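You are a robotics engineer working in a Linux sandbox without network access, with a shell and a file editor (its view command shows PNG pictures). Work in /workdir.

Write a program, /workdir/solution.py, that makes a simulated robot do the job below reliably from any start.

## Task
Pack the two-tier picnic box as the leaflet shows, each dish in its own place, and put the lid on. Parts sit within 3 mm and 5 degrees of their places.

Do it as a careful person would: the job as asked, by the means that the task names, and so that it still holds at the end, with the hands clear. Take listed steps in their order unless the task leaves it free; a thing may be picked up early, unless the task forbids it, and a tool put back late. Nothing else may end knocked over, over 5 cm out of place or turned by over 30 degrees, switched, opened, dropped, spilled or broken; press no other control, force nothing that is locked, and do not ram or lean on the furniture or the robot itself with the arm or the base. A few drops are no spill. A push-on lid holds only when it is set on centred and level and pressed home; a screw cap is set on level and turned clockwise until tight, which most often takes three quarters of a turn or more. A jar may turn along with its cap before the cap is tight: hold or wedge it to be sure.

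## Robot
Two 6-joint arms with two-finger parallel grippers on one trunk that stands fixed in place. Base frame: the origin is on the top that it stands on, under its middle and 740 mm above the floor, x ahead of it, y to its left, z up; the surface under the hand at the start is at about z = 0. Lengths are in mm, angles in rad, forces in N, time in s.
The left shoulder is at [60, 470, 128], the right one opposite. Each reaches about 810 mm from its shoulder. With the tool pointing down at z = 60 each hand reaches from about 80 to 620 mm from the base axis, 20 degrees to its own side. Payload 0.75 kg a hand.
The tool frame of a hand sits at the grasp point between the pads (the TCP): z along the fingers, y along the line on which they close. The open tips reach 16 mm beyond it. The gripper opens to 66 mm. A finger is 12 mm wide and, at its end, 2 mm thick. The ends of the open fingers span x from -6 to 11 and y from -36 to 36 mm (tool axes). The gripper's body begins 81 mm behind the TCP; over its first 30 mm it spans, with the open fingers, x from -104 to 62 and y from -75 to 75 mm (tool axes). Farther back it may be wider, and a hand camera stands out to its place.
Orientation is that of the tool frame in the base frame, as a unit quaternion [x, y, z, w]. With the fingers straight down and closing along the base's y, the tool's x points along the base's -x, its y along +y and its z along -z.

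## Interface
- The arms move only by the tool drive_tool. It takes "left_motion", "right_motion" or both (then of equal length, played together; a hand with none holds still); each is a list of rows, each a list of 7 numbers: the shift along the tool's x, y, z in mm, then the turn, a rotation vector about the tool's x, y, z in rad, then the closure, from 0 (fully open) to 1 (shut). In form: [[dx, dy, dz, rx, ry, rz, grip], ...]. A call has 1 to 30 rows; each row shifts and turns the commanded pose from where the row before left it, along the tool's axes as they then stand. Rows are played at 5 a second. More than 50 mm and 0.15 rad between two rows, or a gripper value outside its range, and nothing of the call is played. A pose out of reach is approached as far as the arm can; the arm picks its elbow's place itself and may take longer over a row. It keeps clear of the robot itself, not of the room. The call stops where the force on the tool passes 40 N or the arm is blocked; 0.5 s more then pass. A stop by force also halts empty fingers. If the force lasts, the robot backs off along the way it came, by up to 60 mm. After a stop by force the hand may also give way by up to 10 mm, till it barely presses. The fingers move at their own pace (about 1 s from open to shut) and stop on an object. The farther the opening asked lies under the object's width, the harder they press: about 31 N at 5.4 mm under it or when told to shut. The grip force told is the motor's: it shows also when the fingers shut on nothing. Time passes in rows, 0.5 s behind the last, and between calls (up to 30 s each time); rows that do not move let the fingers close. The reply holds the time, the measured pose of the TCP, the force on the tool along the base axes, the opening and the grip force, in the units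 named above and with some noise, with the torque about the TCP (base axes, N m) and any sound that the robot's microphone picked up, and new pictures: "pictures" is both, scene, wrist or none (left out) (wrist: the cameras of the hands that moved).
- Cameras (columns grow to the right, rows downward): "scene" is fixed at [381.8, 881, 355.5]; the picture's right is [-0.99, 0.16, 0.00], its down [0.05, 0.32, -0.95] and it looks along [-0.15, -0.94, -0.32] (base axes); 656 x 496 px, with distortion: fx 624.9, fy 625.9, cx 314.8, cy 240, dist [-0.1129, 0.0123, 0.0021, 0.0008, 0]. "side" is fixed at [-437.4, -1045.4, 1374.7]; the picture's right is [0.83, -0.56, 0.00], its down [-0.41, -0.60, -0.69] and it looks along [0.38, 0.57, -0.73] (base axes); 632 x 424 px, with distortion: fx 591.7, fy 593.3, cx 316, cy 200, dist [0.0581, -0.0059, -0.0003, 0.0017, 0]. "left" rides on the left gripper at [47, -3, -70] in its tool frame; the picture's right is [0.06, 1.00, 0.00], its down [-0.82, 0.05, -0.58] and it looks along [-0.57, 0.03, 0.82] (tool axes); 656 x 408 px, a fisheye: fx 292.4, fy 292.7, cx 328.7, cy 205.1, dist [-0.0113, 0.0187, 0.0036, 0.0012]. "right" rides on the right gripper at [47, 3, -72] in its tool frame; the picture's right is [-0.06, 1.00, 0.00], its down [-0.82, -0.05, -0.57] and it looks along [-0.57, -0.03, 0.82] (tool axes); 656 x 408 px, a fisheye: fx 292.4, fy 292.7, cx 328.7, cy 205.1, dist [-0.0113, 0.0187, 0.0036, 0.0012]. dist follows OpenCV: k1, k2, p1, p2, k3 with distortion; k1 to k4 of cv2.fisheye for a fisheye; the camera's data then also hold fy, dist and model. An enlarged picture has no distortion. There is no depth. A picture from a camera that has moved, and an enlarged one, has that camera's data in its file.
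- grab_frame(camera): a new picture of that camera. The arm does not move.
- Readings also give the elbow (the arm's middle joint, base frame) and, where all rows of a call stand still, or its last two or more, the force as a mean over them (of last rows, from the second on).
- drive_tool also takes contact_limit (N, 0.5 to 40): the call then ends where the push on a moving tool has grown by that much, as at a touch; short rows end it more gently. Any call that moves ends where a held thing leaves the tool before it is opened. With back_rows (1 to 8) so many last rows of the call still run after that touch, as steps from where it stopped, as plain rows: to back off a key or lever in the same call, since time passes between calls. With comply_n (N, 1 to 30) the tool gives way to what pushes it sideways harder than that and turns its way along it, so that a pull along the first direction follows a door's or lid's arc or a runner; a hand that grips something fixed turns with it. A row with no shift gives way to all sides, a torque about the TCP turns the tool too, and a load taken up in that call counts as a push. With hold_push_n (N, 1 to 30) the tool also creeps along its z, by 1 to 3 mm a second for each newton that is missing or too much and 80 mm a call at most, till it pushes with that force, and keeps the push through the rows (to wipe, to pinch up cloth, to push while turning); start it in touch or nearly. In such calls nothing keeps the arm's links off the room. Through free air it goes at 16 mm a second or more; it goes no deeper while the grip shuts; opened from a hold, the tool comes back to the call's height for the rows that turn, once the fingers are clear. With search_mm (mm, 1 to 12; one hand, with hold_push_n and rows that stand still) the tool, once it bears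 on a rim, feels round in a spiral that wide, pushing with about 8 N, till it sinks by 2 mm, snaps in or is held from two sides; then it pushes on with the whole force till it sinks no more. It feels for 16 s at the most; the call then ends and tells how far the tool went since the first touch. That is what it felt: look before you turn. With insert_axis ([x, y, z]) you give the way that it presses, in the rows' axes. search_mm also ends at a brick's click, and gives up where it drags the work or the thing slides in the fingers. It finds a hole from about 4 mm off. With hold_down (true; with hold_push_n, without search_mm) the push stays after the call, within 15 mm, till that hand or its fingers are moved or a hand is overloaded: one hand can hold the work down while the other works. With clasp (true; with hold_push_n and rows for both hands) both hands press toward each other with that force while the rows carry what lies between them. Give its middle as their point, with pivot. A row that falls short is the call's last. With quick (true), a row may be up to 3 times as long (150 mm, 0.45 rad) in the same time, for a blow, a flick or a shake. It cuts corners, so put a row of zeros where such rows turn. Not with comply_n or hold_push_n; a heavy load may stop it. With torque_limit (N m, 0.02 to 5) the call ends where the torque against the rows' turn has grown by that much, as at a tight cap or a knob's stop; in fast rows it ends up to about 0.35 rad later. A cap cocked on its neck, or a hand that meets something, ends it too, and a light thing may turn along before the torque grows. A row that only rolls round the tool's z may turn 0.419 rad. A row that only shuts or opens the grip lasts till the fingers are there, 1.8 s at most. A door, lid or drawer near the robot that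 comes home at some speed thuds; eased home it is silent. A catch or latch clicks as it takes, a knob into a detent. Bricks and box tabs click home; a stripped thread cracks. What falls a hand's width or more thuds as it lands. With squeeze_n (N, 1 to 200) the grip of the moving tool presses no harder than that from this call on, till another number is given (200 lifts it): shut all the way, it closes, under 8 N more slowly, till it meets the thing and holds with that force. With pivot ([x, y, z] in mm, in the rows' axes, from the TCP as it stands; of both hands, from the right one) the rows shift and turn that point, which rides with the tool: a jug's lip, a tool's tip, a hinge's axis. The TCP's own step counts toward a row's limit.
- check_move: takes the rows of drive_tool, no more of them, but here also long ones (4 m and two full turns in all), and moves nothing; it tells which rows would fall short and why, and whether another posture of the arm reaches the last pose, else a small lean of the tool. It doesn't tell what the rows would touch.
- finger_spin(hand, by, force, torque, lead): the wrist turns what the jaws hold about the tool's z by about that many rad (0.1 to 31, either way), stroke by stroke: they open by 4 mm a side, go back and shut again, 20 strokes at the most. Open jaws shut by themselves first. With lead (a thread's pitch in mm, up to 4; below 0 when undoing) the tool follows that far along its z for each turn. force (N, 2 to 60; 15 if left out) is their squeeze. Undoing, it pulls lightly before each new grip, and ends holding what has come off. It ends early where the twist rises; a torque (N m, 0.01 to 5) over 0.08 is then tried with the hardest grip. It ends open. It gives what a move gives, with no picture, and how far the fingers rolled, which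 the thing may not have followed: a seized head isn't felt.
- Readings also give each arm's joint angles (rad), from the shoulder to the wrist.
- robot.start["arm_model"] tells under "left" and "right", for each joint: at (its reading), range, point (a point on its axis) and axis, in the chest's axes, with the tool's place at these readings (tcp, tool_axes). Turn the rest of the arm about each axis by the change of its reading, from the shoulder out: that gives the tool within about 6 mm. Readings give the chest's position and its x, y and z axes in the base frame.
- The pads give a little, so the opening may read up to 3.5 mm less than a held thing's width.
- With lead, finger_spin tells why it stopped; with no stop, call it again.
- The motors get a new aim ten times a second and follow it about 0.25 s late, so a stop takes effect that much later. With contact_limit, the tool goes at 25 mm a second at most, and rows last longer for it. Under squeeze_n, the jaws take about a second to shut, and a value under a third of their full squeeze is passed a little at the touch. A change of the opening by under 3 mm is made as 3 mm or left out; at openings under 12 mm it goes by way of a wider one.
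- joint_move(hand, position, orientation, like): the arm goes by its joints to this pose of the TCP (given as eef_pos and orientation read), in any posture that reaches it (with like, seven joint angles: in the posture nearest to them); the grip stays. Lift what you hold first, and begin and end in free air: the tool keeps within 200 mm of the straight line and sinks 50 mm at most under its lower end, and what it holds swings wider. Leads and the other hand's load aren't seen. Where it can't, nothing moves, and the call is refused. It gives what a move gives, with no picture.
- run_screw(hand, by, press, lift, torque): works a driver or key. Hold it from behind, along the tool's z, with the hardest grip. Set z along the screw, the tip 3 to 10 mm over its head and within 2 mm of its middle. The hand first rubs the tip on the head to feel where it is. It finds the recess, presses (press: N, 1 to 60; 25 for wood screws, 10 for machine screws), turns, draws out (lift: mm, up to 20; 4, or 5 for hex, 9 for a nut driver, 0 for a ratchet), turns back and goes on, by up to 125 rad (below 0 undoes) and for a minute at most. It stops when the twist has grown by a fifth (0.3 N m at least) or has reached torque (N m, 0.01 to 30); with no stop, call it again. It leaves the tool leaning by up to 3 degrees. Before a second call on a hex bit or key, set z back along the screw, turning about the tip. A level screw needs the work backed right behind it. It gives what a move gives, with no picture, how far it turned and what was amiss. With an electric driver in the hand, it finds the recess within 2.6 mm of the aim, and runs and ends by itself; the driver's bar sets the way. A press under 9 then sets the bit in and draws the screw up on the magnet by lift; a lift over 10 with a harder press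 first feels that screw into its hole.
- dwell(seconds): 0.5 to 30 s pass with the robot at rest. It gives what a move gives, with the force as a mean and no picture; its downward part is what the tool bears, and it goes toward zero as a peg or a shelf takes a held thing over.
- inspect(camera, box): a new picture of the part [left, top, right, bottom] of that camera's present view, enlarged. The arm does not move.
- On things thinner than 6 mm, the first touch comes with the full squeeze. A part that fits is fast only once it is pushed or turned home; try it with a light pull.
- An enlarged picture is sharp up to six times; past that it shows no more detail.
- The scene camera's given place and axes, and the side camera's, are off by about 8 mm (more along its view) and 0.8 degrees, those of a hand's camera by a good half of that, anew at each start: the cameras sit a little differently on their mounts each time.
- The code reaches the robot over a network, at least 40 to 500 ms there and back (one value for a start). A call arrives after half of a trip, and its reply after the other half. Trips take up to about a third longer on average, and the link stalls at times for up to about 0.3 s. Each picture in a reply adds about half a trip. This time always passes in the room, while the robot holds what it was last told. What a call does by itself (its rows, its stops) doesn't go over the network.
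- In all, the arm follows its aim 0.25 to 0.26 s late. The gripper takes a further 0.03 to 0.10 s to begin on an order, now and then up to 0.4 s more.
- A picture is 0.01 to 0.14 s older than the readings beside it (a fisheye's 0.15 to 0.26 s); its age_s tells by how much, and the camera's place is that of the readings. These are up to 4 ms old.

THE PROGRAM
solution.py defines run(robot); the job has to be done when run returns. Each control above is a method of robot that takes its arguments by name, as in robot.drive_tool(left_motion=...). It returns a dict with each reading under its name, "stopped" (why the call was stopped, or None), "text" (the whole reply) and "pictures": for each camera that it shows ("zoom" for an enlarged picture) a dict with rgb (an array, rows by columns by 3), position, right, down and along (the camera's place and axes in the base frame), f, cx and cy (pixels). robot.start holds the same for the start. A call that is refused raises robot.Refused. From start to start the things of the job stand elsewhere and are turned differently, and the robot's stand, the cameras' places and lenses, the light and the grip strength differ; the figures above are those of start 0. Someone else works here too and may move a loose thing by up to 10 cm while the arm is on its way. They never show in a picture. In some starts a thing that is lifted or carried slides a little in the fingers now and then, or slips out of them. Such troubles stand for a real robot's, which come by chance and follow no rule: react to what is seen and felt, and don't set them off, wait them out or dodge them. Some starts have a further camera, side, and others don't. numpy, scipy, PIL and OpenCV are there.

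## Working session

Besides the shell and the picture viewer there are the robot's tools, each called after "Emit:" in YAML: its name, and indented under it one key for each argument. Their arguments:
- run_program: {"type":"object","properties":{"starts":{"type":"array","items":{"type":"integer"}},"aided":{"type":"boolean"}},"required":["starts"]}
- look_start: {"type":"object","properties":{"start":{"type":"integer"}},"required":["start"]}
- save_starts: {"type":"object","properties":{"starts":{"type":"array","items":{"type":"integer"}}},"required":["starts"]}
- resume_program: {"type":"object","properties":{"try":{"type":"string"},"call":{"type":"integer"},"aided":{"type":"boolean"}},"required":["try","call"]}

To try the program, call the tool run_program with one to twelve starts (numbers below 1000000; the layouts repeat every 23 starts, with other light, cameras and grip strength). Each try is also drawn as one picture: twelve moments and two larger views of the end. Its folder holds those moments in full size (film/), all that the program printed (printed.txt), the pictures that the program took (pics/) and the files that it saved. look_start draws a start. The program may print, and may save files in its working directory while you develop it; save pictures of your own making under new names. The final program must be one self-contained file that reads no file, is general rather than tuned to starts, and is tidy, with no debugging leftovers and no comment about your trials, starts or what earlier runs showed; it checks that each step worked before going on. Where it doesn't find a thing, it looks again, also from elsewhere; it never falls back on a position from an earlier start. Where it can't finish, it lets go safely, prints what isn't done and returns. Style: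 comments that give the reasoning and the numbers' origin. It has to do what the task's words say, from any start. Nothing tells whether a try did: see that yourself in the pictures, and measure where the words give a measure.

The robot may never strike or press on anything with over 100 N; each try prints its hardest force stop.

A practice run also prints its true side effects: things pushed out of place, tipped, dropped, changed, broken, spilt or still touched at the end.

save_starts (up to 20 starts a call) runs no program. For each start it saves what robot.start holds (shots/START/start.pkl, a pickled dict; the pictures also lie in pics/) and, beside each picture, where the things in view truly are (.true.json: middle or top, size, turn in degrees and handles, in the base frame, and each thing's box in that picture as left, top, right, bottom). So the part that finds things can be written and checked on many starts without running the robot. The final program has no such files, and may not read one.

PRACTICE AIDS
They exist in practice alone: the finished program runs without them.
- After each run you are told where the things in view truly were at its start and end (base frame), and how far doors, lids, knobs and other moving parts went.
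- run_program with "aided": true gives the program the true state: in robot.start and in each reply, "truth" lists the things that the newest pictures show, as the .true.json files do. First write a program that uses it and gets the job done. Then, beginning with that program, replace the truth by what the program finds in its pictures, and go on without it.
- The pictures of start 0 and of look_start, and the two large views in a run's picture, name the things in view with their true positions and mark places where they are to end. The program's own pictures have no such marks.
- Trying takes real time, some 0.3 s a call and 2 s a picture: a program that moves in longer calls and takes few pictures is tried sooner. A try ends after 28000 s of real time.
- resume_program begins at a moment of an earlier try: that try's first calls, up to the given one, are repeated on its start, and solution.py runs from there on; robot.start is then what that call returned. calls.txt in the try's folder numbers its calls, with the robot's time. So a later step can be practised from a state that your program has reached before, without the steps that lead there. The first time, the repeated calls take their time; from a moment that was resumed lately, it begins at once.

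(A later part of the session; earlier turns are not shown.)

```bash
cd /workdir; python3 dev/sum.py 025
```

```text
== runs/025_start13
calibrated [336. 3. -1.6] 1.4 13
pww(-0,0.4,0.8) LGD71; p !80:the right arm was stopped: stopped in row 7 (right h! pww(-0,0,0.1) SGD113; p(-0.4,0.2,0.1) PSC133; p(-0.6,-2.5,0.7)p(0.5,0.5,0.5) CSC165; p(-0.2,0.6,-0.7) BBC180; p(-0.3,0.1,0.4) GBC196; pwwwwwwww(0.2,-0.6,-1.2) RT240; pww(0,-0.1,0.4) GD269; p(0.8,1.1,0.6)p(-0.3,0.4,0.8) RB311; p(-0.2,-0.2,0) RB329; p !338:the left arm was stopped: stopped in row 5 (left han! p !348:it is not where it was!  !352:the left arm has no grasp that takes the rice barrel!  !355:the left arm has no grasp that takes the rice barrel!  !358:the left arm has no grasp that takes the rice barrel!  !361:the left arm has no grasp that takes the rice barrel!  !364:the left arm has no grasp that takes the rice barrel! 
box [339.5   1. ] -90;0.5 0.5 1.1 1.8 2.1 1.1 0.5 0.0 1.1 0.5 58.0 237.0 194.4 152.5 112.3 334.1 | barrel yaw [-91, -90, -88] tilts []
== runs/025_start14
calibrated [337.9 1.8 -1.6] 1.13 14
pww(-0,0.5,0.6) LGD75; pww(0,-0.2,-0.2) SGD109; p(1.5,-0.2,-0.1) PSC138; p(0.2,0,0.8) CSC156; p(0.7,0.1,-0.9) BBC173; p(-0.4,0.3,0.4) GBC192; pww(0.3,-0.2,-0.3) RT214; p !221:the right arm was stopped: out of reach! pww(0,0.4,0.4) GD259; p(2.1,-0.3,0.2)p(-1.2,1.1,0.7)p(0.9,1.2,0.8) RB320; p(-0.5,0.4,0.3) RB345; p(0.4,0.8,0.4) RB365; p(-0.7,-3.6,1.4)p(-1,-0,1.4)p !415:the fingers did not close on it! p(0.6,-0.5,1.1) SR440; p(-2.8,-2.3,1.5)p(0.6,-1.7,1.6)p !481:the fingers did not close on it! p(-1.6,0.8,1.8) SR503; p !511:the fingers did not close on it! p !524:the fingers did not close on it! p(-2.2,-2.3,1.4)p !558:the fingers did not close on it! p(-1,-0.3,1.5) SR584; p(0.4,-0.3,-1.6) SR609; pww(-1.1,-0.2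,-0.6) L635; 
box [339.5   2. ] -90;0.5 0.5 1.8 1.1 1.1 1.1 1.1 1.0 2.1 1.1 1.1 0.5 1.8 1.1 1.1 0.0 | barrel yaw [-91, -89, -89] tilts []
```

```bash
cd /workdir && ls && wc -l src/* dev/* && cat build.sh && cat src/80_pack.py
```

```text
__pycache__
build.sh
dev
mont.py
pics
runs
shots
solution.py
src
start0
v
    98 src/10_geom.py
    86 src/20_view.py
   264 src/30_arm.py
   196 src/40_fit.py
   332 src/50_things.py
    69 src/60_calibrate.py
   106 src/70_plan.py
   379 src/80_pack.py
    10 src/90_run.py
    43 dev/base.py
    33 dev/cam.py
    10 dev/e1.py
    18 dev/e10.py
    26 dev/e11.py
    15 dev/e12.py
     4 dev/e13.py
    12 dev/e14.py
    11 dev/e15.py
    37 dev/e2.py
    20 dev/e3.py
    24 dev/e4.py
    42 dev/e5.py
    27 dev/e6.py
    37 dev/e7.py
    33 dev/e8.py
     8 dev/e9.py
    39 dev/errfit.py
    37 dev/errfit2.py
    78 dev/fit0.py
    32 dev/kin.py
    26 dev/lagfit.py
    82 dev/lib.py
     3 dev/n.sh
    18 dev/plot.py
    75 dev/rec.py
     4 dev/show.py
    32 dev/sum.py
     6 dev/t1.py
    27 dev/t10.py
    28 dev/t11.py
    12 dev/t12.py
    30 dev/t13.py
    26 dev/t14.py
    28 dev/t15.py
    26 dev/t16.py
     7 dev/t17.py
     9 dev/t2.py
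    21 dev/t20.py
     9 dev/t21.py
     6 dev/t22.py
    27 dev/t23.py
     6 dev/t24.py
    11 dev/t25.py
    10 dev/t26.py
    37 dev/t3.py
    28 dev/t30.py
    12 dev/t31.py
    17 dev/t32.py
    17 dev/t33.py
    11 dev/t34.py
    15 dev/t35.py
    40 dev/t36.py
     9 dev/t37.py
    23 dev/t38.py
    13 dev/t39.py
    18 dev/t4.py
    21 dev/t40.py
    13 dev/t5.py
     4 dev/t6.py
    38 dev/t7.py
    26 dev/t8.py
    11 dev/t9.py
   958 dev/tierfits.pkl
  3966 total
#!/bin/sh
cd /workdir
cat src/[1-9]*.py "$@" > solution.py && python3 -m py_compile solution.py && wc -l solution.py

# ---------------------------------------------------------------------------
# Packing
# ---------------------------------------------------------------------------

BOX_AHEAD = (340, 0)    # about where the bottom tier stands, in front of the robot
# Where the hand cameras hover to survey the table, for each arm. The first
# ones cover where the things usually wait; the others are for looking again.
SURVEY = {"right": [(185, 0), (135, -280), (290, -340), (370, -260), (300, -470), (240, -140), (90, -110), (420, -380)],
          "left": [(360, 290), (150, 260), (240, 140), (410, 190), (350, 450), (70, 200)]}


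class Packer:
    """What is known of the table, and the steps of the job."""

    def __init__(self, robot):
        self.left, self.right = Arm(robot, "left"), Arm(robot, "right")
        self.kinds = {self.left: [BARREL, ROLL, LID],
                      self.right: [LONG_GOLD, SHORT_GOLD, GREEN, POTATO, CARROT, BLACK_BEAN, GREEN_BEAN, RED]}
        self.tier, self.box = BLACK, flat(*BOX_AHEAD, 0, -np.pi / 2)     # the top tier and its pose
        self.first_box = self.box
        self.packed = []    # (kind, pose in the top tier's frame)
        self.loose = []     # (kind, pose), as last seen
        self.top = BLACK.top
        self.to_pack = [kind for kinds in self.kinds.values() for kind in kinds for _ in range(kind.number)]

    def other(self, arm):
        return self.left if arm is self.right else self.right

    @property
    def rim(self):
        return self.box[2, 3] + self.tier.top

    @property
    def safe_height(self):
        """Where an empty hand clears everything, by 25 mm."""
        return max(self.top, RED.top) + 16 + 25

    def in_box(self, T):
        return np.all(np.abs(apply(inv(self.box), T[:3, 3])[:2]) < np.array(INNER) / 2)

    def park_pose(self, arm):
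        return shift(230, arm.sign * 400, 280) @ hand(0)

    def park(self, arm):
        if apart(arm.tool, self.park_pose(arm)) > 40:
            arm.travel(self.park_pose(arm), self.safe_height)

    # -- looking --------------------------------------------------------------

    def get_ready(self):
        arms = [self.left, self.right]
        for arm in arms:
            arm.synchronise(self.park_pose(arm))
        sightings = []
        for arm in arms:
            sightings += sight_tier(arm, BOX_AHEAD)
            self.park(arm)
        self.box, disagreement = solve_calibration(arms, sightings)
        self.first_box = self.box
        note("calibrated", twist(self.box)[[0, 1, 5]], round(disagreement, 2), len(sightings))  #D
        for arm in arms:
            for spot in SURVEY[arm.side]:
                if any(self.missing(kind) for kind in self.kinds[arm]):
                    self.survey(arm, spot, self.kinds[arm])
            self.park(arm)
        for kind, T in self.loose: note("  seen", kind.name, against_truth(self, kind, T))  #D

    def look_down(self, arm, spot, height, heading=0.0):
        """A view straight down on a spot; the lean keeps the fingers out of the picture's middle."""
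        T = aim_camera((*spot, 0), heading, height, 90 * DEG, -15 * DEG)
        arm.travel(arm.within_reach(T), self.safe_height)
        return arm.look()

    def survey(self, arm, spot, kinds, height=340):
        """Note the things of these kinds that show on the table round a spot."""
        view = self.look_down(arm, spot, height)
        if np.all(arm.gains == 1):
            arm.gains = view.grey_gains()
            view = arm.look()
        view.cover(apply(self.box, self.tier.corners()))
        for kind in filter(self.missing, kinds):
            if kind is SHORT_GOLD and self.missing(LONG_GOLD):
                continue    # a part of the long divider would pass for it
            fits = find(view, kind, kind.level, np.add(spot, (30, 0)), 200, count=kind.number + 2)
            for found in sorted(fits, key=lambda found: -found.share):
                if self.missing(kind) and all(apart(found.pose, T) > 30 for _, T in self.loose):
                    self.loose.append((kind, found.pose))

    def missing(self, kind):
        return self.to_pack.count(kind) > sum(k is kind for k, _ in self.loose)

    def forget(self, kind, T):
        self.loose = [(k, S) for k, S in self.loose if k is not kind or (kind.number > 1 and apart(S, T) > 25)]

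    def remember(self, kind, T):
        self.forget(kind, T)
        self.loose.append((kind, T))

    def refit_box(self, view):
        """The top tier's pose as this view has it."""
        found = fit([view], self.tier.edges, self.box, (3, 3, 1, 0.004, 0.004, 0.02))
        note("    box", found.count, round(found.share, 2), off(self.box, found.pose))  #D
        if found.count < 20:
            raise Trouble(f"the {self.tier.name} is not where it was")
        return found.pose

    def sight(self, arm, kind, guess):
        """The pose of a thing that should be below the open hand, at about the guess."""
        view = arm.look()
        if self.in_box(guess):
            self.box = self.refit_box(view)
        found = kind.locate(view, guess)
        if found is None:
            raise Trouble("it is not where it was")
        note("    sight", found.count, round(found.share, 2), against_truth(self, kind, found.pose))  #D
        return found.pose

    def seek(self, arm, kind, last=None):
        """The pose of an unpacked thing of this kind; last is where one was lost from sight."""
        if last is not None:
            self.forget(kind, last)
            view = self.look_down(arm, self.box[:2, 3] - (10, arm.sign * -20), self.rim + 200, -arm.sign * 50 * DEG)
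            self.box = self.refit_box(view)
            for packed, place in self.packed:
                view.cover(apply(self.box @ place, packed.corners() * (0.8, 0.8, 1))[1::2], 2)
            for found in find(view, kind, self.box[2, 3] + self.tier.floor, self.box[:2, 3], 90):
                if self.in_box(found.pose):
                    return found.pose
            self.survey(arm, last[:2, 3] - (30, 0), self.kinds[arm], 300)
        for spot in SURVEY[arm.side] + [None]:
            known = [T for k, T in self.loose if k is kind]
            if known:
                return min(known, key=lambda T: apart(T, self.box))
            if spot:
                self.survey(arm, spot, [kind])
        raise Trouble(f"no {kind.name} is to be seen")

    # -- taking and leaving -----------------------------------------------------

    def site(self, kind, T):
        around = [(self.tier, self.box)] + [(k, self.box @ S) for k, S in self.packed]
        around += [(k, S) for k, S in self.loose if k is not kind or apart(S, T) > 25]
        lift = self.rim + 10 - T[2, 3] if self.in_box(T) else 40
        return Site(T, around, lift, self.first_box[0, 3] + LEAFLET_BEHIND)

    def approach(self, arm, kind, where, goal):
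        """Bring the open hand over a thing, looking again until it is where the hand expects it."""
        self.park(self.other(arm))
        arm.grip(66)
        for _ in range(3):
            plan = plan_carry(arm, kind, self.site(kind, where), self.site(kind, goal))
            note("  plan", kind.name, round(plan.cost, 1), plan.dbg, round(yaw_of(plan.start) / DEG), round(yaw_of(plan.goal) / DEG))  #D
            arm.travel(shift(z=plan.lifts[0]) @ plan.start @ plan.grasp, self.safe_height)
            where = self.sight(arm, kind, plan.start)
            if not self.in_box(where):
                self.forget(kind, plan.start)
                self.remember(kind, where)
            if apart(where, plan.start) < 6 and kind.angle_between(where, plan.start) < 6 * DEG:
                plan.start = where
                return plan
        raise Trouble("it does not stay put")

    def take(self, arm, kind, plan):
        """Grasp the thing below the hand and lift it clear."""
        grasp = plan.start @ plan.grasp
        arm.grip(plan.openings[0])
        arm.settle(shift(z=plan.lifts[0]) @ grasp, 1.6, 6)
        arm.move(grasp, pace=8)
        arm.settle(grasp, 1.3, 1.6)
        note("    at grasp", np.round(arm.miss(grasp), 2))  #D
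        if max(arm.miss(grasp)) > 4:
            raise Trouble("the fingers met something on their way round it")
        arm.grip(0, kind.squeeze)
        note("    width", arm.width, arm.reply[arm.side + "_gripper_force"])  #D
        if not arm.holds(kind):
            raise Trouble("the fingers did not close on it")
        # The fingers centre the thing between them, but leave it as it stood otherwise.
        held = inv(arm.tool) @ plan.start
        held[1, 3] = inv(plan.grasp)[1, 3]
        arm.held = held
        arm.move(shift(z=plan.lifts[0]) @ arm.tool, pace=8)

    def bring(self, arm, T):
        """Carry the held thing to the pose T, over everything in between."""
        below = arm.tool[2, 3] - (arm.tool @ arm.held)[2, 3]
        arm.travel(T @ inv(arm.held), max(self.top, RED.top) + 12 + below, pace=25)

    def put(self, arm, *poses, **options):
        """Move the held thing along straight lines through these poses."""
        arm.move(*(T @ inv(arm.held) for T in poses), **options)

    def let_go(self, arm, opening, lift):
        """Open the fingers, draw them straight up, and open them fully."""
        arm.grip(opening)
        arm.held = None
        arm.move(arm.within_reach(shift(z=lift) @ arm.tool), pace=8)
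        arm.grip(66)

    def back_off(self, arm, kind, plan):
        """Free the hand after a trouble; returns where to look for the thing."""
        last = plan.start
        if arm.held is not None:
            arm.grip(0)     # if the thing has gone, the fingers now shut
            if arm.holds(kind):
                self.bring(arm, shift(z=plan.lifts[0]) @ plan.start)
                self.put(arm, shift(z=-1.5) @ plan.start, pace=5, free=False)
            else:
                last = arm.tool @ arm.held
        self.let_go(arm, max(arm.width, plan.openings[0]), max(self.safe_height - arm.tool[2, 3], 0))
        return last

    # -- dishes -----------------------------------------------------------------

    def set_dish(self, arm, kind, plan):
        """Set the held dish down; returns where it is seen to stand."""
        place, lift = inv(self.box) @ plan.goal, plan.lifts[1]
        self.bring(arm, shift(z=lift) @ plan.goal)
        view = arm.look()
        # The fingers hide nothing of what is between them.
        found = fit([view.uncovered()], kind.held_edges, arm.tool @ arm.held, kind.play)
        note("    in hand", found.count, round(found.share, 2), off(arm.tool @ arm.held, found.pose), against_truth(self, kind, found.pose))  #D
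        arm.held = inv(arm.tool) @ found.pose
        view.cover(apply(found.pose, kind.corners()))
        self.box = self.refit_box(view)
        goal = self.box @ place @ inv(arm.held)
        arm.settle(shift(z=lift) @ goal, 1.6, 5)
        arm.move(shift(z=3) @ goal, pace=6)
        arm.settle(shift(z=3) @ goal, 1, 2)
        arm.move(shift(z=-1.5) @ goal, pace=2, free=False)
        note("    down", off(self.box @ place, arm.tool @ arm.held))  #D
        self.let_go(arm, plan.openings[1], lift)
        return self.sight(arm, kind, self.box @ place)

    # -- parts that fit closely ---------------------------------------------------

    def post(self, eye, kind):
        """Set the idle hand's camera where it sees the box past the other hand, and measure the box.

        The camera then stays still, so its errors drop out of what it tells of a part against the box.
        """
        heading = -45 if isinstance(kind, Divider) else -110 * eye.sign
        # With this lean the box shows above the camera's own fingers.
        T = aim_camera((*self.box[:2, 3], self.rim + 10), heading * DEG, 330, 42 * DEG, 36 * DEG)
        if apart(eye.tool, T) > 20:
            eye.travel(T, self.safe_height)
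        self.box = self.refit_box(self.close_view(eye))

    def close_view(self, eye):
        corners = apply(self.box, self.tier.corners())[1::2]
        view = eye.look_closely(np.vstack([corners - (0, 0, 15), corners + (0, 0, 70)]))
        self.other(eye).hide_in(view)
        return view

    def watch(self, arm, kind):
        """Have the other hand's camera tell how the part lies in the fingers; returns its pose."""
        guess = arm.tool @ arm.held
        found = fit([self.close_view(self.other(arm))], kind.edges, guess, kind.play, slack=8)
        note("    watch", found.count, round(found.share, 2), "vs guess", off(guess, found.pose), "in box", off(self.box, found.pose), against_truth(self, kind, found.pose))  #D
        if found.count < 30 or found.share < 0.4:
            raise Trouble("it does not lie in the fingers as it should")
        arm.held = inv(arm.tool) @ found.pose
        return found.pose

    def aim(self, arm, kind, T, pace=4):
        """Move the held part to T, and correct that until all its corners are there."""
        self.put(arm, T, pace=pace)
        arm.settle(T @ inv(arm.held), 1.4, 2, apply(arm.held, kind.corners()[::2]))

    def enter_divider(self, arm, kind, place):
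        """Lower the held divider into its slots; returns whether it went home."""
        at_rim = shift(z=self.tier.top - self.tier.floor) @ place
        self.bring(arm, shift(z=14) @ self.box @ at_rim)
        self.post(self.other(arm), kind)
        self.watch(arm, kind)
        # It is only 1 mm shorter than the room for it. So its far end dips in
        # first, 4 mm short of the wall, and slides up to that; then the near end fits.
        at_rim, slope = self.box @ at_rim, pose(turn=(0, 12 / kind.length, 0))
        self.aim(arm, kind, at_rim @ shift(x=-4, z=10) @ slope)
        self.aim(arm, kind, at_rim @ shift(x=-4, z=1) @ slope)
        self.put(arm, at_rim @ shift(x=1.2, z=1) @ slope, at_rim @ shift(x=1.2, z=-7), pace=1.5, free=False)
        if kind.highest_corner(self.watch(arm, kind), at_rim) > -2:
            return False
        # If an end rubs, it swings and wedges. Short strokes show that before much force builds up.
        for height in (28, 17, 7, -3):
            self.put(arm, shift(z=height) @ self.box @ place, pace=3, free=False)
            note("    down", off(self.box @ place, arm.tool @ arm.held), arm.reply[arm.side + "_wrist_force"])  #D
            if kind.highest_corner(arm.tool @ arm.held, self.box @ place) > height + 6.5:
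                return False
        if kind is SHORT_GOLD:
            # The empty tier is light and has given way to the dividers; it is drawn back.
            self.aim(arm, kind, self.first_box @ place)
        return True

    def enter_cover(self, arm, kind, place):
        """Lower the red tier or the lid into the rim below; returns whether it went home."""
        # It waits to one side while the box is measured, since it hides the rim afterwards.
        self.bring(arm, shift(y=arm.sign * 140, z=30) @ self.box @ place)
        self.post(self.other(arm), kind)
        goal = self.box @ place
        self.put(arm, shift(z=30) @ goal, shift(z=FOOT + 12) @ goal)
        self.watch(arm, kind)
        # Its foot has a chamfer of 2 mm, which guides it from there.
        self.aim(arm, kind, shift(z=FOOT + 4) @ goal)
        self.put(arm, shift(z=-3) @ goal, pace=2, free=False)
        note("    down", off(goal, arm.tool @ arm.held), arm.reply[arm.side + "_wrist_force"])  #D
        return kind.highest_corner(self.watch(arm, kind), goal) < FOOT - 2

    def set_part(self, arm, kind, plan):
        """Seat the held divider, tier or lid; returns where it is seen to lie."""
        place = inv(self.box) @ plan.goal
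        enter = self.enter_divider if isinstance(kind, Divider) else self.enter_cover
        if not any(enter(arm, kind, place) for _ in range(5)):
            raise Trouble("it does not go home")
        guess = arm.tool @ arm.held
        self.let_go(arm, kind.width + 10, 60)
        views, doubt = [self.close_view(self.other(arm))], kind.play
        if isinstance(kind, Divider):
            # From the side alone its height cannot be told from its distance, so both
            # cameras look. Lengthwise the walls leave it no choice.
            views.append(arm.look())
            self.box = self.refit_box(views[0])
            views[1].pose = self.box @ inv(self.refit_box(views[1])) @ views[1].pose
            guess, doubt = self.box @ place, (0.05, 3, 4, 0.02, 0.04, 0.02)
        found = fit(views, kind.edges, guess, doubt)
        note("    seen", found.count, round(found.share, 2), off(self.box @ place, found.pose), against_truth(self, kind, found.pose))  #D
        if found.count < 30 or found.share < 0.4:
            raise Trouble("it is not where it was put")
        return found.pose

    # -- the job --------------------------------------------------------------------

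    def is_home(self, kind, T, place, tolerance):
        """Whether a thing at T is in its place; the tolerance is that of a dish, in mm."""
        goal = self.box @ place
        if isinstance(kind, Dish):
            return apart(T, goal) < tolerance and kind.angle_between(T, goal) < 3 * DEG
        # A part that has gone down cannot be off sideways: the box has given way instead.
        return apart(T, goal) < 4 and kind.highest_corner(T, goal) < 3

    def move_to_place(self, arm, kind, place, where=None):
        """Take a thing to its place in the top tier's frame, trying again after any trouble."""
        last, aim = None, place
        # Of the 3 mm allowed, about 1 is left for what the cameras miss by.
        for tolerance in np.linspace(1.6, 2.6, 7):
            plan = None
            try:
                where = self.seek(arm, kind, last) if where is None else where
                plan = self.approach(arm, kind, where, self.box @ aim)
                self.take(arm, kind, plan)
                self.forget(kind, plan.start)
                where = (self.set_dish if isinstance(kind, Dish) else self.set_part)(arm, kind, plan)
                note("  result", off(self.box @ place, kind.like(where, self.box @ place)))  #D
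                if self.is_home(kind, where, place, tolerance):
                    return where
                if isinstance(kind, Dish):
                    # About half of a small miss comes again in the next try.
                    miss = (inv(self.box) @ where - place)[:2, 3]
                    aim = shift(*np.clip(-miss / 2, -1.2, 1.2)) @ aim
            except Trouble as trouble:
                print(f"{kind.name}: {trouble}")
                note("  TROUBLE", trouble)  #D
                last, where = where if plan is None else self.back_off(arm, kind, plan), None
        raise Trouble(f"the {kind.name} is not in its place")

    def pack(self, kind, place, by_way_of=None):
        """Pack one thing. Where its arm cannot reach the place, it leaves it for the other at by_way_of."""
        TAG[0] = kind.name  #D
        arm, where = self.left if kind in self.kinds[self.left] else self.right, None
        if by_way_of is not None:
            where, arm = self.move_to_place(arm, kind, by_way_of), self.other(arm)
        where = self.move_to_place(arm, kind, place, where)
        self.to_pack.remove(kind)
        self.packed.append((kind, place))
        if kind is RED:
            self.tier, self.packed = RED, []
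            self.box = RED.like(levelled(where, BLACK.top - FOOT), self.box)
        self.top = max(self.top, where[2, 3] + kind.corners()[:, 2].max())
        save_state(self, f"{kind.name} {self.to_pack.count(kind)}")  #D
```

```bash
cd /workdir && cat src/10_geom.py src/20_view.py src/30_arm.py
```

```text
from copy import copy
from dataclasses import dataclass

import cv2
import numpy as np
from scipy.ndimage import map_coordinates
from scipy.optimize import least_squares
from scipy.spatial.transform import Rotation

DEG = np.pi / 180


class Trouble(Exception):
    """A step did not come out as intended; the message says how."""


# ---------------------------------------------------------------------------
# Poses are 4 x 4 matrices; lengths are in mm, angles in rad.
# ---------------------------------------------------------------------------

def pose(position=(0, 0, 0), turn=(0, 0, 0)):
    """The pose with this origin and this rotation vector."""
    T = np.eye(4)
    T[:3, :3] = cv2.Rodrigues(np.asarray(turn, float))[0]
    T[:3, 3] = position
    return T


def shift(x=0, y=0, z=0):
    return pose((x, y, z))


def spin(yaw):
    return pose(turn=(0, 0, yaw))


def flat(x, y, z, yaw):
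    return pose((x, y, z), (0, 0, yaw))


def inv(T):
    return np.linalg.inv(T)


def apply(T, points):
    return np.asarray(points, float) @ T[:3, :3].T + T[:3, 3]


def twist(T):
    """Origin and rotation vector of a pose as six numbers."""
    return np.r_[T[:3, 3], Rotation.from_matrix(T[:3, :3]).as_rotvec()]


def yaw_of(T):
    return np.arctan2(T[1, 0], T[0, 0])


def tilt_of(T):
    return np.arccos(np.clip(T[2, 2], -1, 1))


def levelled(T, z):
    return flat(T[0, 3], T[1, 3], z, yaw_of(T))


def raised(T, z):
    """T, lifted to the height z if it lies lower."""
    return shift(z=max(z - T[2, 3], 0)) @ T


def apart(A, B):
    """The distance between two poses as seen from above."""
    return np.linalg.norm(A[:2, 3] - B[:2, 3])


def wrap(angle, period=2 * np.pi):
    return (angle + period / 2) % period - period / 2


def unit(v):
    return v / (np.linalg.norm(v, axis=-1, keepdims=True) + 1e-12)


def between(A, B, share):
    """The pose that lies this share of the straight way from A to B."""
    step = twist(inv(A) @ B) * share
    return A @ pose(step[:3], step[3:])


def hand(yaw, lean=0.0, cant=0.0):
    """A tool that points down, its camera looking along the heading yaw.

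    lean swings the fingertips forward about the line on which they close;
    cant swings them to the left of the heading.
    """
    return (spin(yaw) @ pose(turn=(0, np.pi, 0)) @ pose(turn=(0, -lean, 0))
            @ pose(turn=(-cant, 0, 0)))


# ---------------------------------------------------------------------------
# Pictures
# ---------------------------------------------------------------------------

def stated_pose(picture):
    """A camera's pose as the robot states it, from the motors' readings."""
    axes = np.array([picture["right"], picture["down"], picture["along"]], float).T
    u, _, vt = np.linalg.svd(axes)
    T = shift(*picture["position"])
    T[:3, :3] = u @ vt
    return T


class View:
    """One picture of a hand camera, with the camera's calibrated pose."""

    def __init__(self, picture, camera_pose, gains):
        # What was blown out to white has to stay white under the gains.
        balanced = np.minimum(picture["rgb"] * gains, 255 * gains.min())
        self.rgb = cv2.GaussianBlur(balanced.astype(np.float32), (0, 0), 0.7)
        self.pose = camera_pose
        self.cues = {}
        self.focal = np.array([picture["f"], picture.get("fy", picture["f"])])
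        self.centre = np.array([picture["cx"], picture["cy"]])
        self.fisheye = picture["dist"][:4] if picture.get("model") == "fisheye" else None
        self.grain = np.sqrt(self.focal[0] / 292)   # an enlarged picture shows a model's faults more plainly
        self.blind = np.zeros(self.rgb.shape[:2], np.uint8)
        if self.fisheye is not None:
            # The lens lights a circle as wide as the picture.
            rows, cols = np.indices(self.blind.shape)
            self.blind[np.hypot(cols - self.centre[0], rows - self.centre[1]) > 312] = 1

    def cue(self, function):
        """An image computed from the picture's colours, kept for further use."""
        if function not in self.cues:
            self.cues[function] = function(*np.moveaxis(self.rgb, -1, 0))
        return self.cues[function]

    def _bend(self, theta):
        return 1 + sum(k * theta ** (2 * i + 2) for i, k in enumerate(self.fisheye))

    def pixels(self, points):
        """Where points of the base frame show in the picture."""
        c = (np.asarray(points, float) - self.pose[:3, 3]) @ self.pose[:3, :3]
        if self.fisheye is None:
            scale = 1 / np.maximum(c[..., 2], 1e-3)
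        else:
            r = np.hypot(c[..., 0], c[..., 1]) + 1e-9
            theta = np.arctan2(r, c[..., 2])
            scale = theta * self._bend(np.minimum(theta, 1.3)) / r
        return self.centre + self.focal * c[..., :2] * scale[..., None]

    def sample(self, image, pixels):
        return map_coordinates(image, [pixels[..., 1], pixels[..., 0]], order=1, mode="nearest")

    def sees(self, pixels):
        """Which of these pixels lie in the picture and are not covered."""
        h, w = self.blind.shape
        u, v = np.rint(pixels[..., 0]).astype(int), np.rint(pixels[..., 1]).astype(int)
        inside = (u >= 2) & (u < w - 2) & (v >= 2) & (v < h - 2)
        return inside & (self.blind[np.clip(v, 0, h - 1), np.clip(u, 0, w - 1)] == 0)

    def cover(self, points, margin=4):
        """Mark what a convex body with these corners hides, plus a margin in pixels."""
        # The fisheye bends straight lines, so points along all chords are drawn.
        share = np.linspace(0, 1, 7)[:, None, None, None]
        chords = (points[:, None] * share + points[None] * (1 - share)).reshape(-1, 3)
        chords = chords[(chords - self.pose[:3, 3]) @ self.pose[:3, 2] > 3]
        if len(chords) > 2:
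            hull = cv2.convexHull(np.clip(self.pixels(chords), -3000, 3000).astype(np.int32))
            cv2.fillConvexPoly(self.blind, hull, 1)
            cv2.polylines(self.blind, [hull], True, 1, 2 * margin + 1)

    def uncovered(self):
        """The same view with nothing marked as hidden."""
        view = copy(self)
        view.blind = np.zeros_like(self.blind)
        return view

    def grey_gains(self):
        """Gains that take out the colour cast, judged by what is nearly grey, as the table is."""
        colours = self.rgb[self.blind == 0]
        low, high = colours.min(1), colours.max(1)
        greys = colours[(low > 50) & (low > 0.7 * high) & (high < 0.96 * colours.max())]
        return np.median(greys.mean(1, keepdims=True) / greys, 0)

# ---------------------------------------------------------------------------
# Arms
# ---------------------------------------------------------------------------

JOINTS = [0, 1, 3, 4, 5, 6]     # the third of the seven listed joints is rigid
# The two links add up to 606 mm; the robot calls the arm stretched near 602.
REACH = 594.0
WRIST_TO_TCP = 199.7
PICTURE_SIZE = (656, 408)

# A finger is a wedge. Per cross-section, measured in the other hand's pictures:
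# z, least x, greatest x and thickness, in the tool's frame.
FINGER_SECTIONS = np.array([(16, -1.5, 9.5, 2), (-36, -22, 21, 25.5), (-47, -28, 29, 28), (-60, -26, 26, 28)])
FINGER = np.array([(x, y, z) for z, *xs, thick in FINGER_SECTIONS for x in xs for y in (0, thick)])
# The fingers' rail and the gripper's body with its cameras, as blocks in the tool's frame.
HAND_BLOCKS = [np.array([(x, y, z) for x in xs for y in (-half, half) for z in zs])
               for xs, half, zs in (((-25, 25), 80, (-70, -110)), ((-115, 62), 25, (-76, -200)))]
NEAR_TCP = np.array([(-15, 0, 10), (15, 0, 10)])
PAD_X = 3.5     # the pads' middle lies this far toward the camera from the TCP


def fingers(opening):
    """The corners of both fingers in the tool's frame."""
    return [(FINGER + (0, opening / 2, 0)) * (1, side, 1) for side in (-1, 1)]


class Arm:
    """One arm: its true pose, and moves that make up for the joints' friction."""

    def __init__(self, robot, side):
        self.robot, self.side = robot, side
        self.sign = 1 if side == "left" else -1
        model = robot.start["arm_model"][side]
        chest = np.array([0, 0, round(robot.start["chest position"][2])])
        self.zero = np.array(model["at"])[JOINTS]
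        self.limits = np.array(model["range"])[JOINTS]
        self.points = np.array(model["point"])[JOINTS] + chest
        self.axes = unit(np.array(model["axis"])[JOINTS])
        self.tool_at_zero = shift(*(model["tcp"] + chest))
        self.tool_at_zero[:3, :3] = Rotation.from_matrix(np.array(model["tool_axes"]).T).as_matrix()
        self.shoulder = self.points[1]
        # What calibration finds: true minus read joint angles, and how the
        # camera truly sits against its stated place.
        self.offsets = np.zeros(6)
        self.mount = np.eye(4)
        self.gains = np.ones(3)
        self.closure = 0.0
        self.held = None                # the pose of what it holds, in the tool's frame
        self.direction = np.zeros(6)    # which way each joint moved last
        self.drift = np.zeros(6)        # the part of its lag that lag() does not foresee
        self.take_in(robot.start)
        self.command = self.read
        self.last_view = self.view_of(robot.start["pictures"][side])

    # -- kinematics ---------------------------------------------------------

    def forward(self, q):
        """The tool's pose at the joint angles q, and its Jacobian."""
        T, axes, points = np.eye(4), [], []
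        for axis, point, angle in zip(self.axes, self.points, q - self.zero):
            axes.append(T[:3, :3] @ axis)
            points.append(apply(T, point))
            joint = pose(turn=axis * angle)
            joint[:3, 3] = point - joint[:3, :3] @ point
            T = T @ joint
        T = T @ self.tool_at_zero
        axes = np.array(axes)
        return T, np.vstack([np.cross(axes, T[:3, 3] - np.array(points)).T, axes.T])

    def inverse(self, T, q):
        """The joint angles nearest to q that give the pose T."""
        for _ in range(40):
            now, jacobian = self.forward(q)
            error = np.r_[T[:3, 3] - now[:3, 3], twist(T @ inv(now))[3:]]
            if np.abs(error[:3]).max() < 0.01 and np.abs(error[3:]).max() < 5e-5:
                return q
            step = np.linalg.solve(jacobian, error)
            q = q + step * min(1, 0.3 / np.abs(step).max())
        raise Trouble(f"the {self.side} arm cannot reach {T[:3, 3].round()}")

    def stretch(self, T):
        """Shoulder-to-wrist distance with the tool at T."""
        return np.linalg.norm(apply(T, (0, 0, -WRIST_TO_TCP)) - self.shoulder)

    def roll(self, T):
        """About how far the wrist is rolled from its middle with the tool at T."""
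        out = apply(T, (0, 0, -WRIST_TO_TCP)) - self.shoulder
        return wrap(np.arctan2(T[1, 1], T[0, 1]) - np.pi / 2 - np.arctan2(out[1], out[0]))

    def joints_for(self, T):
        """The joint angles for the pose T in the arm's usual posture, or None if there are none."""
        if self.stretch(T) > REACH:
            return None
        try:
            q = wrap(self.inverse(T, self.zero))
        except Trouble:
            return None
        return q if np.all((q > self.limits[:, 0] + 0.15) & (q < self.limits[:, 1] - 0.15)) else None

    def within_reach(self, T):
        """T, with the tool tilted toward the shoulder as far as the arm needs to get there."""
        axis = unit(np.cross(T[:3, 3] - self.shoulder, (0, 0, 1)))
        for angle in np.arange(0, 60, 2) * DEG:
            tilted = T.copy()
            tilted[:3, :3] = pose(turn=axis * angle)[:3, :3] @ T[:3, :3]
            if self.stretch(tilted) < REACH - 2:
                break
        return tilted

    def take_in(self, reply):
        self.reply = reply
        self.read = shift(*reply[self.side + "_eef_pos"])
        self.read[:3, :3] = Rotation.from_quat(reply[self.side + "_orientation"]).as_matrix()
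        # The pose is stated more finely than the joint angles are.
        self.q = self.inverse(self.read, np.array(reply[self.side + "_joint angles"])[JOINTS])
        self.width = reply[self.side + "_gripper_width"]

    @property
    def tool(self):
        """Where the tool truly is."""
        return self.forward(self.q + self.offsets)[0]

    def true_camera(self, q, stated, offsets, mount):
        return self.forward(q + offsets)[0] @ inv(self.forward(q)[0]) @ stated @ mount

    # -- moving -------------------------------------------------------------

    def lag(self, q, direction):
        """How far each joint's command lies from where the joint comes to rest.

        Measured on moves through free air: a joint sticks within a band about
        its command, which at the shoulder grows with the arm's lever.
        """
        wrist = apply(self.forward(q)[0], (0, 0, -WRIST_TO_TCP))
        lever = np.linalg.norm((wrist - self.shoulder)[:2])
        middle = np.array([0, -0.048 * lever, -10, 0, 0, 0])
        band = np.array([2, 0.042 * lever, 7, 2.5, 2.5, 2.5])
        return (middle + direction * band) / 1000

    def call(self, name, **arguments):
        self.take_in(getattr(self.robot, name)(**arguments))
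        return self.reply

    def synchronise(self, T):
        """Go to T by the joints: this sets the commanded pose, to which rows add up."""
        self.call("joint_move", hand=self.side, position=T[:3, 3].tolist(),
                  orientation=Rotation.from_matrix(T[:3, :3]).as_quat().tolist())
        self.command = T

    def play(self, commands, rest=0, **options):
        """Drive through these commanded poses, one row each where the limits allow."""
        rows = []
        for target in commands:
            step = twist(inv(self.command) @ target)
            count = int(max(np.linalg.norm(step[:3]) / 49, np.linalg.norm(step[3:]) / 0.147)) + 1
            start = self.command
            for i in range(count):
                end = between(start, target, (i + 1) / count)
                rows.append([*twist(inv(self.command) @ end).tolist(), self.closure])
                self.command = end
        rows += [[0.0] * 6 + [self.closure]] * rest
        for first in range(0, len(rows), 30):
            reply = self.call("drive_tool", **{self.side + "_motion": rows[first:first + 30]}, **options)
            if reply["stopped"] or "short by" in reply["text"]:
                if "commanded pose is now the measured one" in (reply["stopped"] or ""):
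                    self.command = self.read
                else:
                    self.synchronise(self.read)
                self.direction[:] = 0
                raise Trouble(f"the {self.side} arm was stopped: {reply['stopped'] or 'out of reach'}")

    def move(self, *goals, pace=25.0, rest=1, free=True, start=None, **options):
        """Move the true tool along straight lines through the goals, pace mm a row.

        With free=False the tool may bear on something, so what it falls short
        by is not taken for friction.
        """
        here = self.tool if start is None else start
        path = []
        for goal in goals:
            step = twist(inv(here) @ goal)
            count = int(max(np.linalg.norm(step[:3]), 250 * np.linalg.norm(step[3:])) / pace) + 1
            path += [between(here, goal, (i + 1) / count) for i in range(count)]
            here = goal
        q = self.q if start is None else self.inverse(start, self.q + self.offsets) - self.offsets
        turned_at, direction, commands = q.copy(), self.direction.copy(), []
        for T in path:
            q = self.inverse(T, q + self.offsets) - self.offsets
            if np.any(q < self.limits[:, 0] + 0.05) or np.any(q > self.limits[:, 1] - 0.05):
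                raise Trouble(f"a joint of the {self.side} arm would meet its limit")
            # A joint is sent across its band only for more than about half a millimetre.
            moved = np.abs(q - turned_at) > 0.0012
            direction[moved] = np.sign(q - turned_at)[moved]
            turned_at[moved] = q[moved]
            commands.append(self.forward(q + self.lag(q, direction) + self.drift)[0])
        self.direction = direction
        self.play(commands, rest, **options)
        if free:
            # The aim scatters by about a millimetre, so one move's miss counts only in part.
            self.drift += 0.4 * (self.inverse(self.command, q) - self.q - self.lag(self.q, direction) - self.drift)

    def travel(self, goal, height, pace=40.0):
        """Go up to the height, across, and down to the goal."""
        start, end = (self.within_reach(raised(T, height)) for T in (self.tool, goal))
        postures = [self.joints_for(T) for T in (start, end)]
        if any(q is None for q in postures):
            raise Trouble(f"the {self.side} arm has no way to {goal[:3, 3].round()}")
        # Halfway the hand is turned as the joints would have it, so that the
        # wrist rolls round the side on which it can.
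        halfway = self.forward(np.mean(postures, 0))[0]
        halfway[:3, 3] = (start[:3, 3] + end[:3, 3]) / 2
        # The arm trails its command and would cut the corners without a rest.
        self.move(start, start, self.within_reach(halfway), end, end, goal, pace=pace, rest=2)

    def miss(self, goal, points=NEAR_TCP):
        """How far these points of the tool are off at most, sideways and in height."""
        error = apply(goal, points) - apply(self.tool, points)
        return np.hypot(error[:, 0], error[:, 1]).max(), np.abs(error[:, 2]).max()

    def settle(self, goal, side, height, points=NEAR_TCP):
        """Correct the tool's pose until the readings put it that near to the goal."""
        for _ in range(6):
            if np.all(np.array(self.miss(goal, points)) < (side, height)):
                break
            self.move(goal)
        else: note("      unsettled", np.round(self.miss(goal, points), 1).tolist())  #D

    def grip(self, opening, force=None):
        """Set the fingers to an opening in mm; 0 shuts them with this force."""
        self.closure = float(np.clip(1 - opening / 66, 0, 1))
        self.play([], rest=4, **({} if force is None else {"squeeze_n": force}))

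    def holds(self, kind):
        """Whether the fingers, told to shut, rest on something as wide as this thing."""
        # The pads give and the paper cups do, by up to 6 mm together.
        return self.closure == 1 and max(kind.width - 6, 1) < self.width < kind.width + 3

    def hide_in(self, view):
        """Mark what this hand covers in the other hand's view."""
        for part in fingers(self.width) + HAND_BLOCKS:
            view.cover(apply(self.tool, part))

    def look(self):
        picture = self.robot.grab_frame(camera=self.side)["pictures"][self.side]
        self.last_view = self.view_of(picture)
        return self.last_view

    def look_closely(self, points):
        """An enlarged picture of the part of the view in which these points lie."""
        # The camera rides with the tool, so the last wide picture tells where they will show.
        pixels = self.last_view.pixels(apply(self.last_view.tool @ inv(self.tool), points))
        low, high = np.maximum(pixels.min(0) - 8, 0), np.minimum(pixels.max(0) + 8, PICTURE_SIZE)
        reply = self.robot.inspect(camera=self.side, box=[int(edge) for edge in (*low, *high)])
        return self.view_of(reply["pictures"]["zoom"])

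    def view_of(self, picture):
        stated = stated_pose(picture)
        view = View(picture, self.true_camera(self.q, stated, self.offsets, self.mount), self.gains)
        view.q, view.stated, view.tool = self.q, stated, self.tool
        for finger in fingers(self.width):
            view.cover(apply(self.tool, finger), 7)
        return view
```

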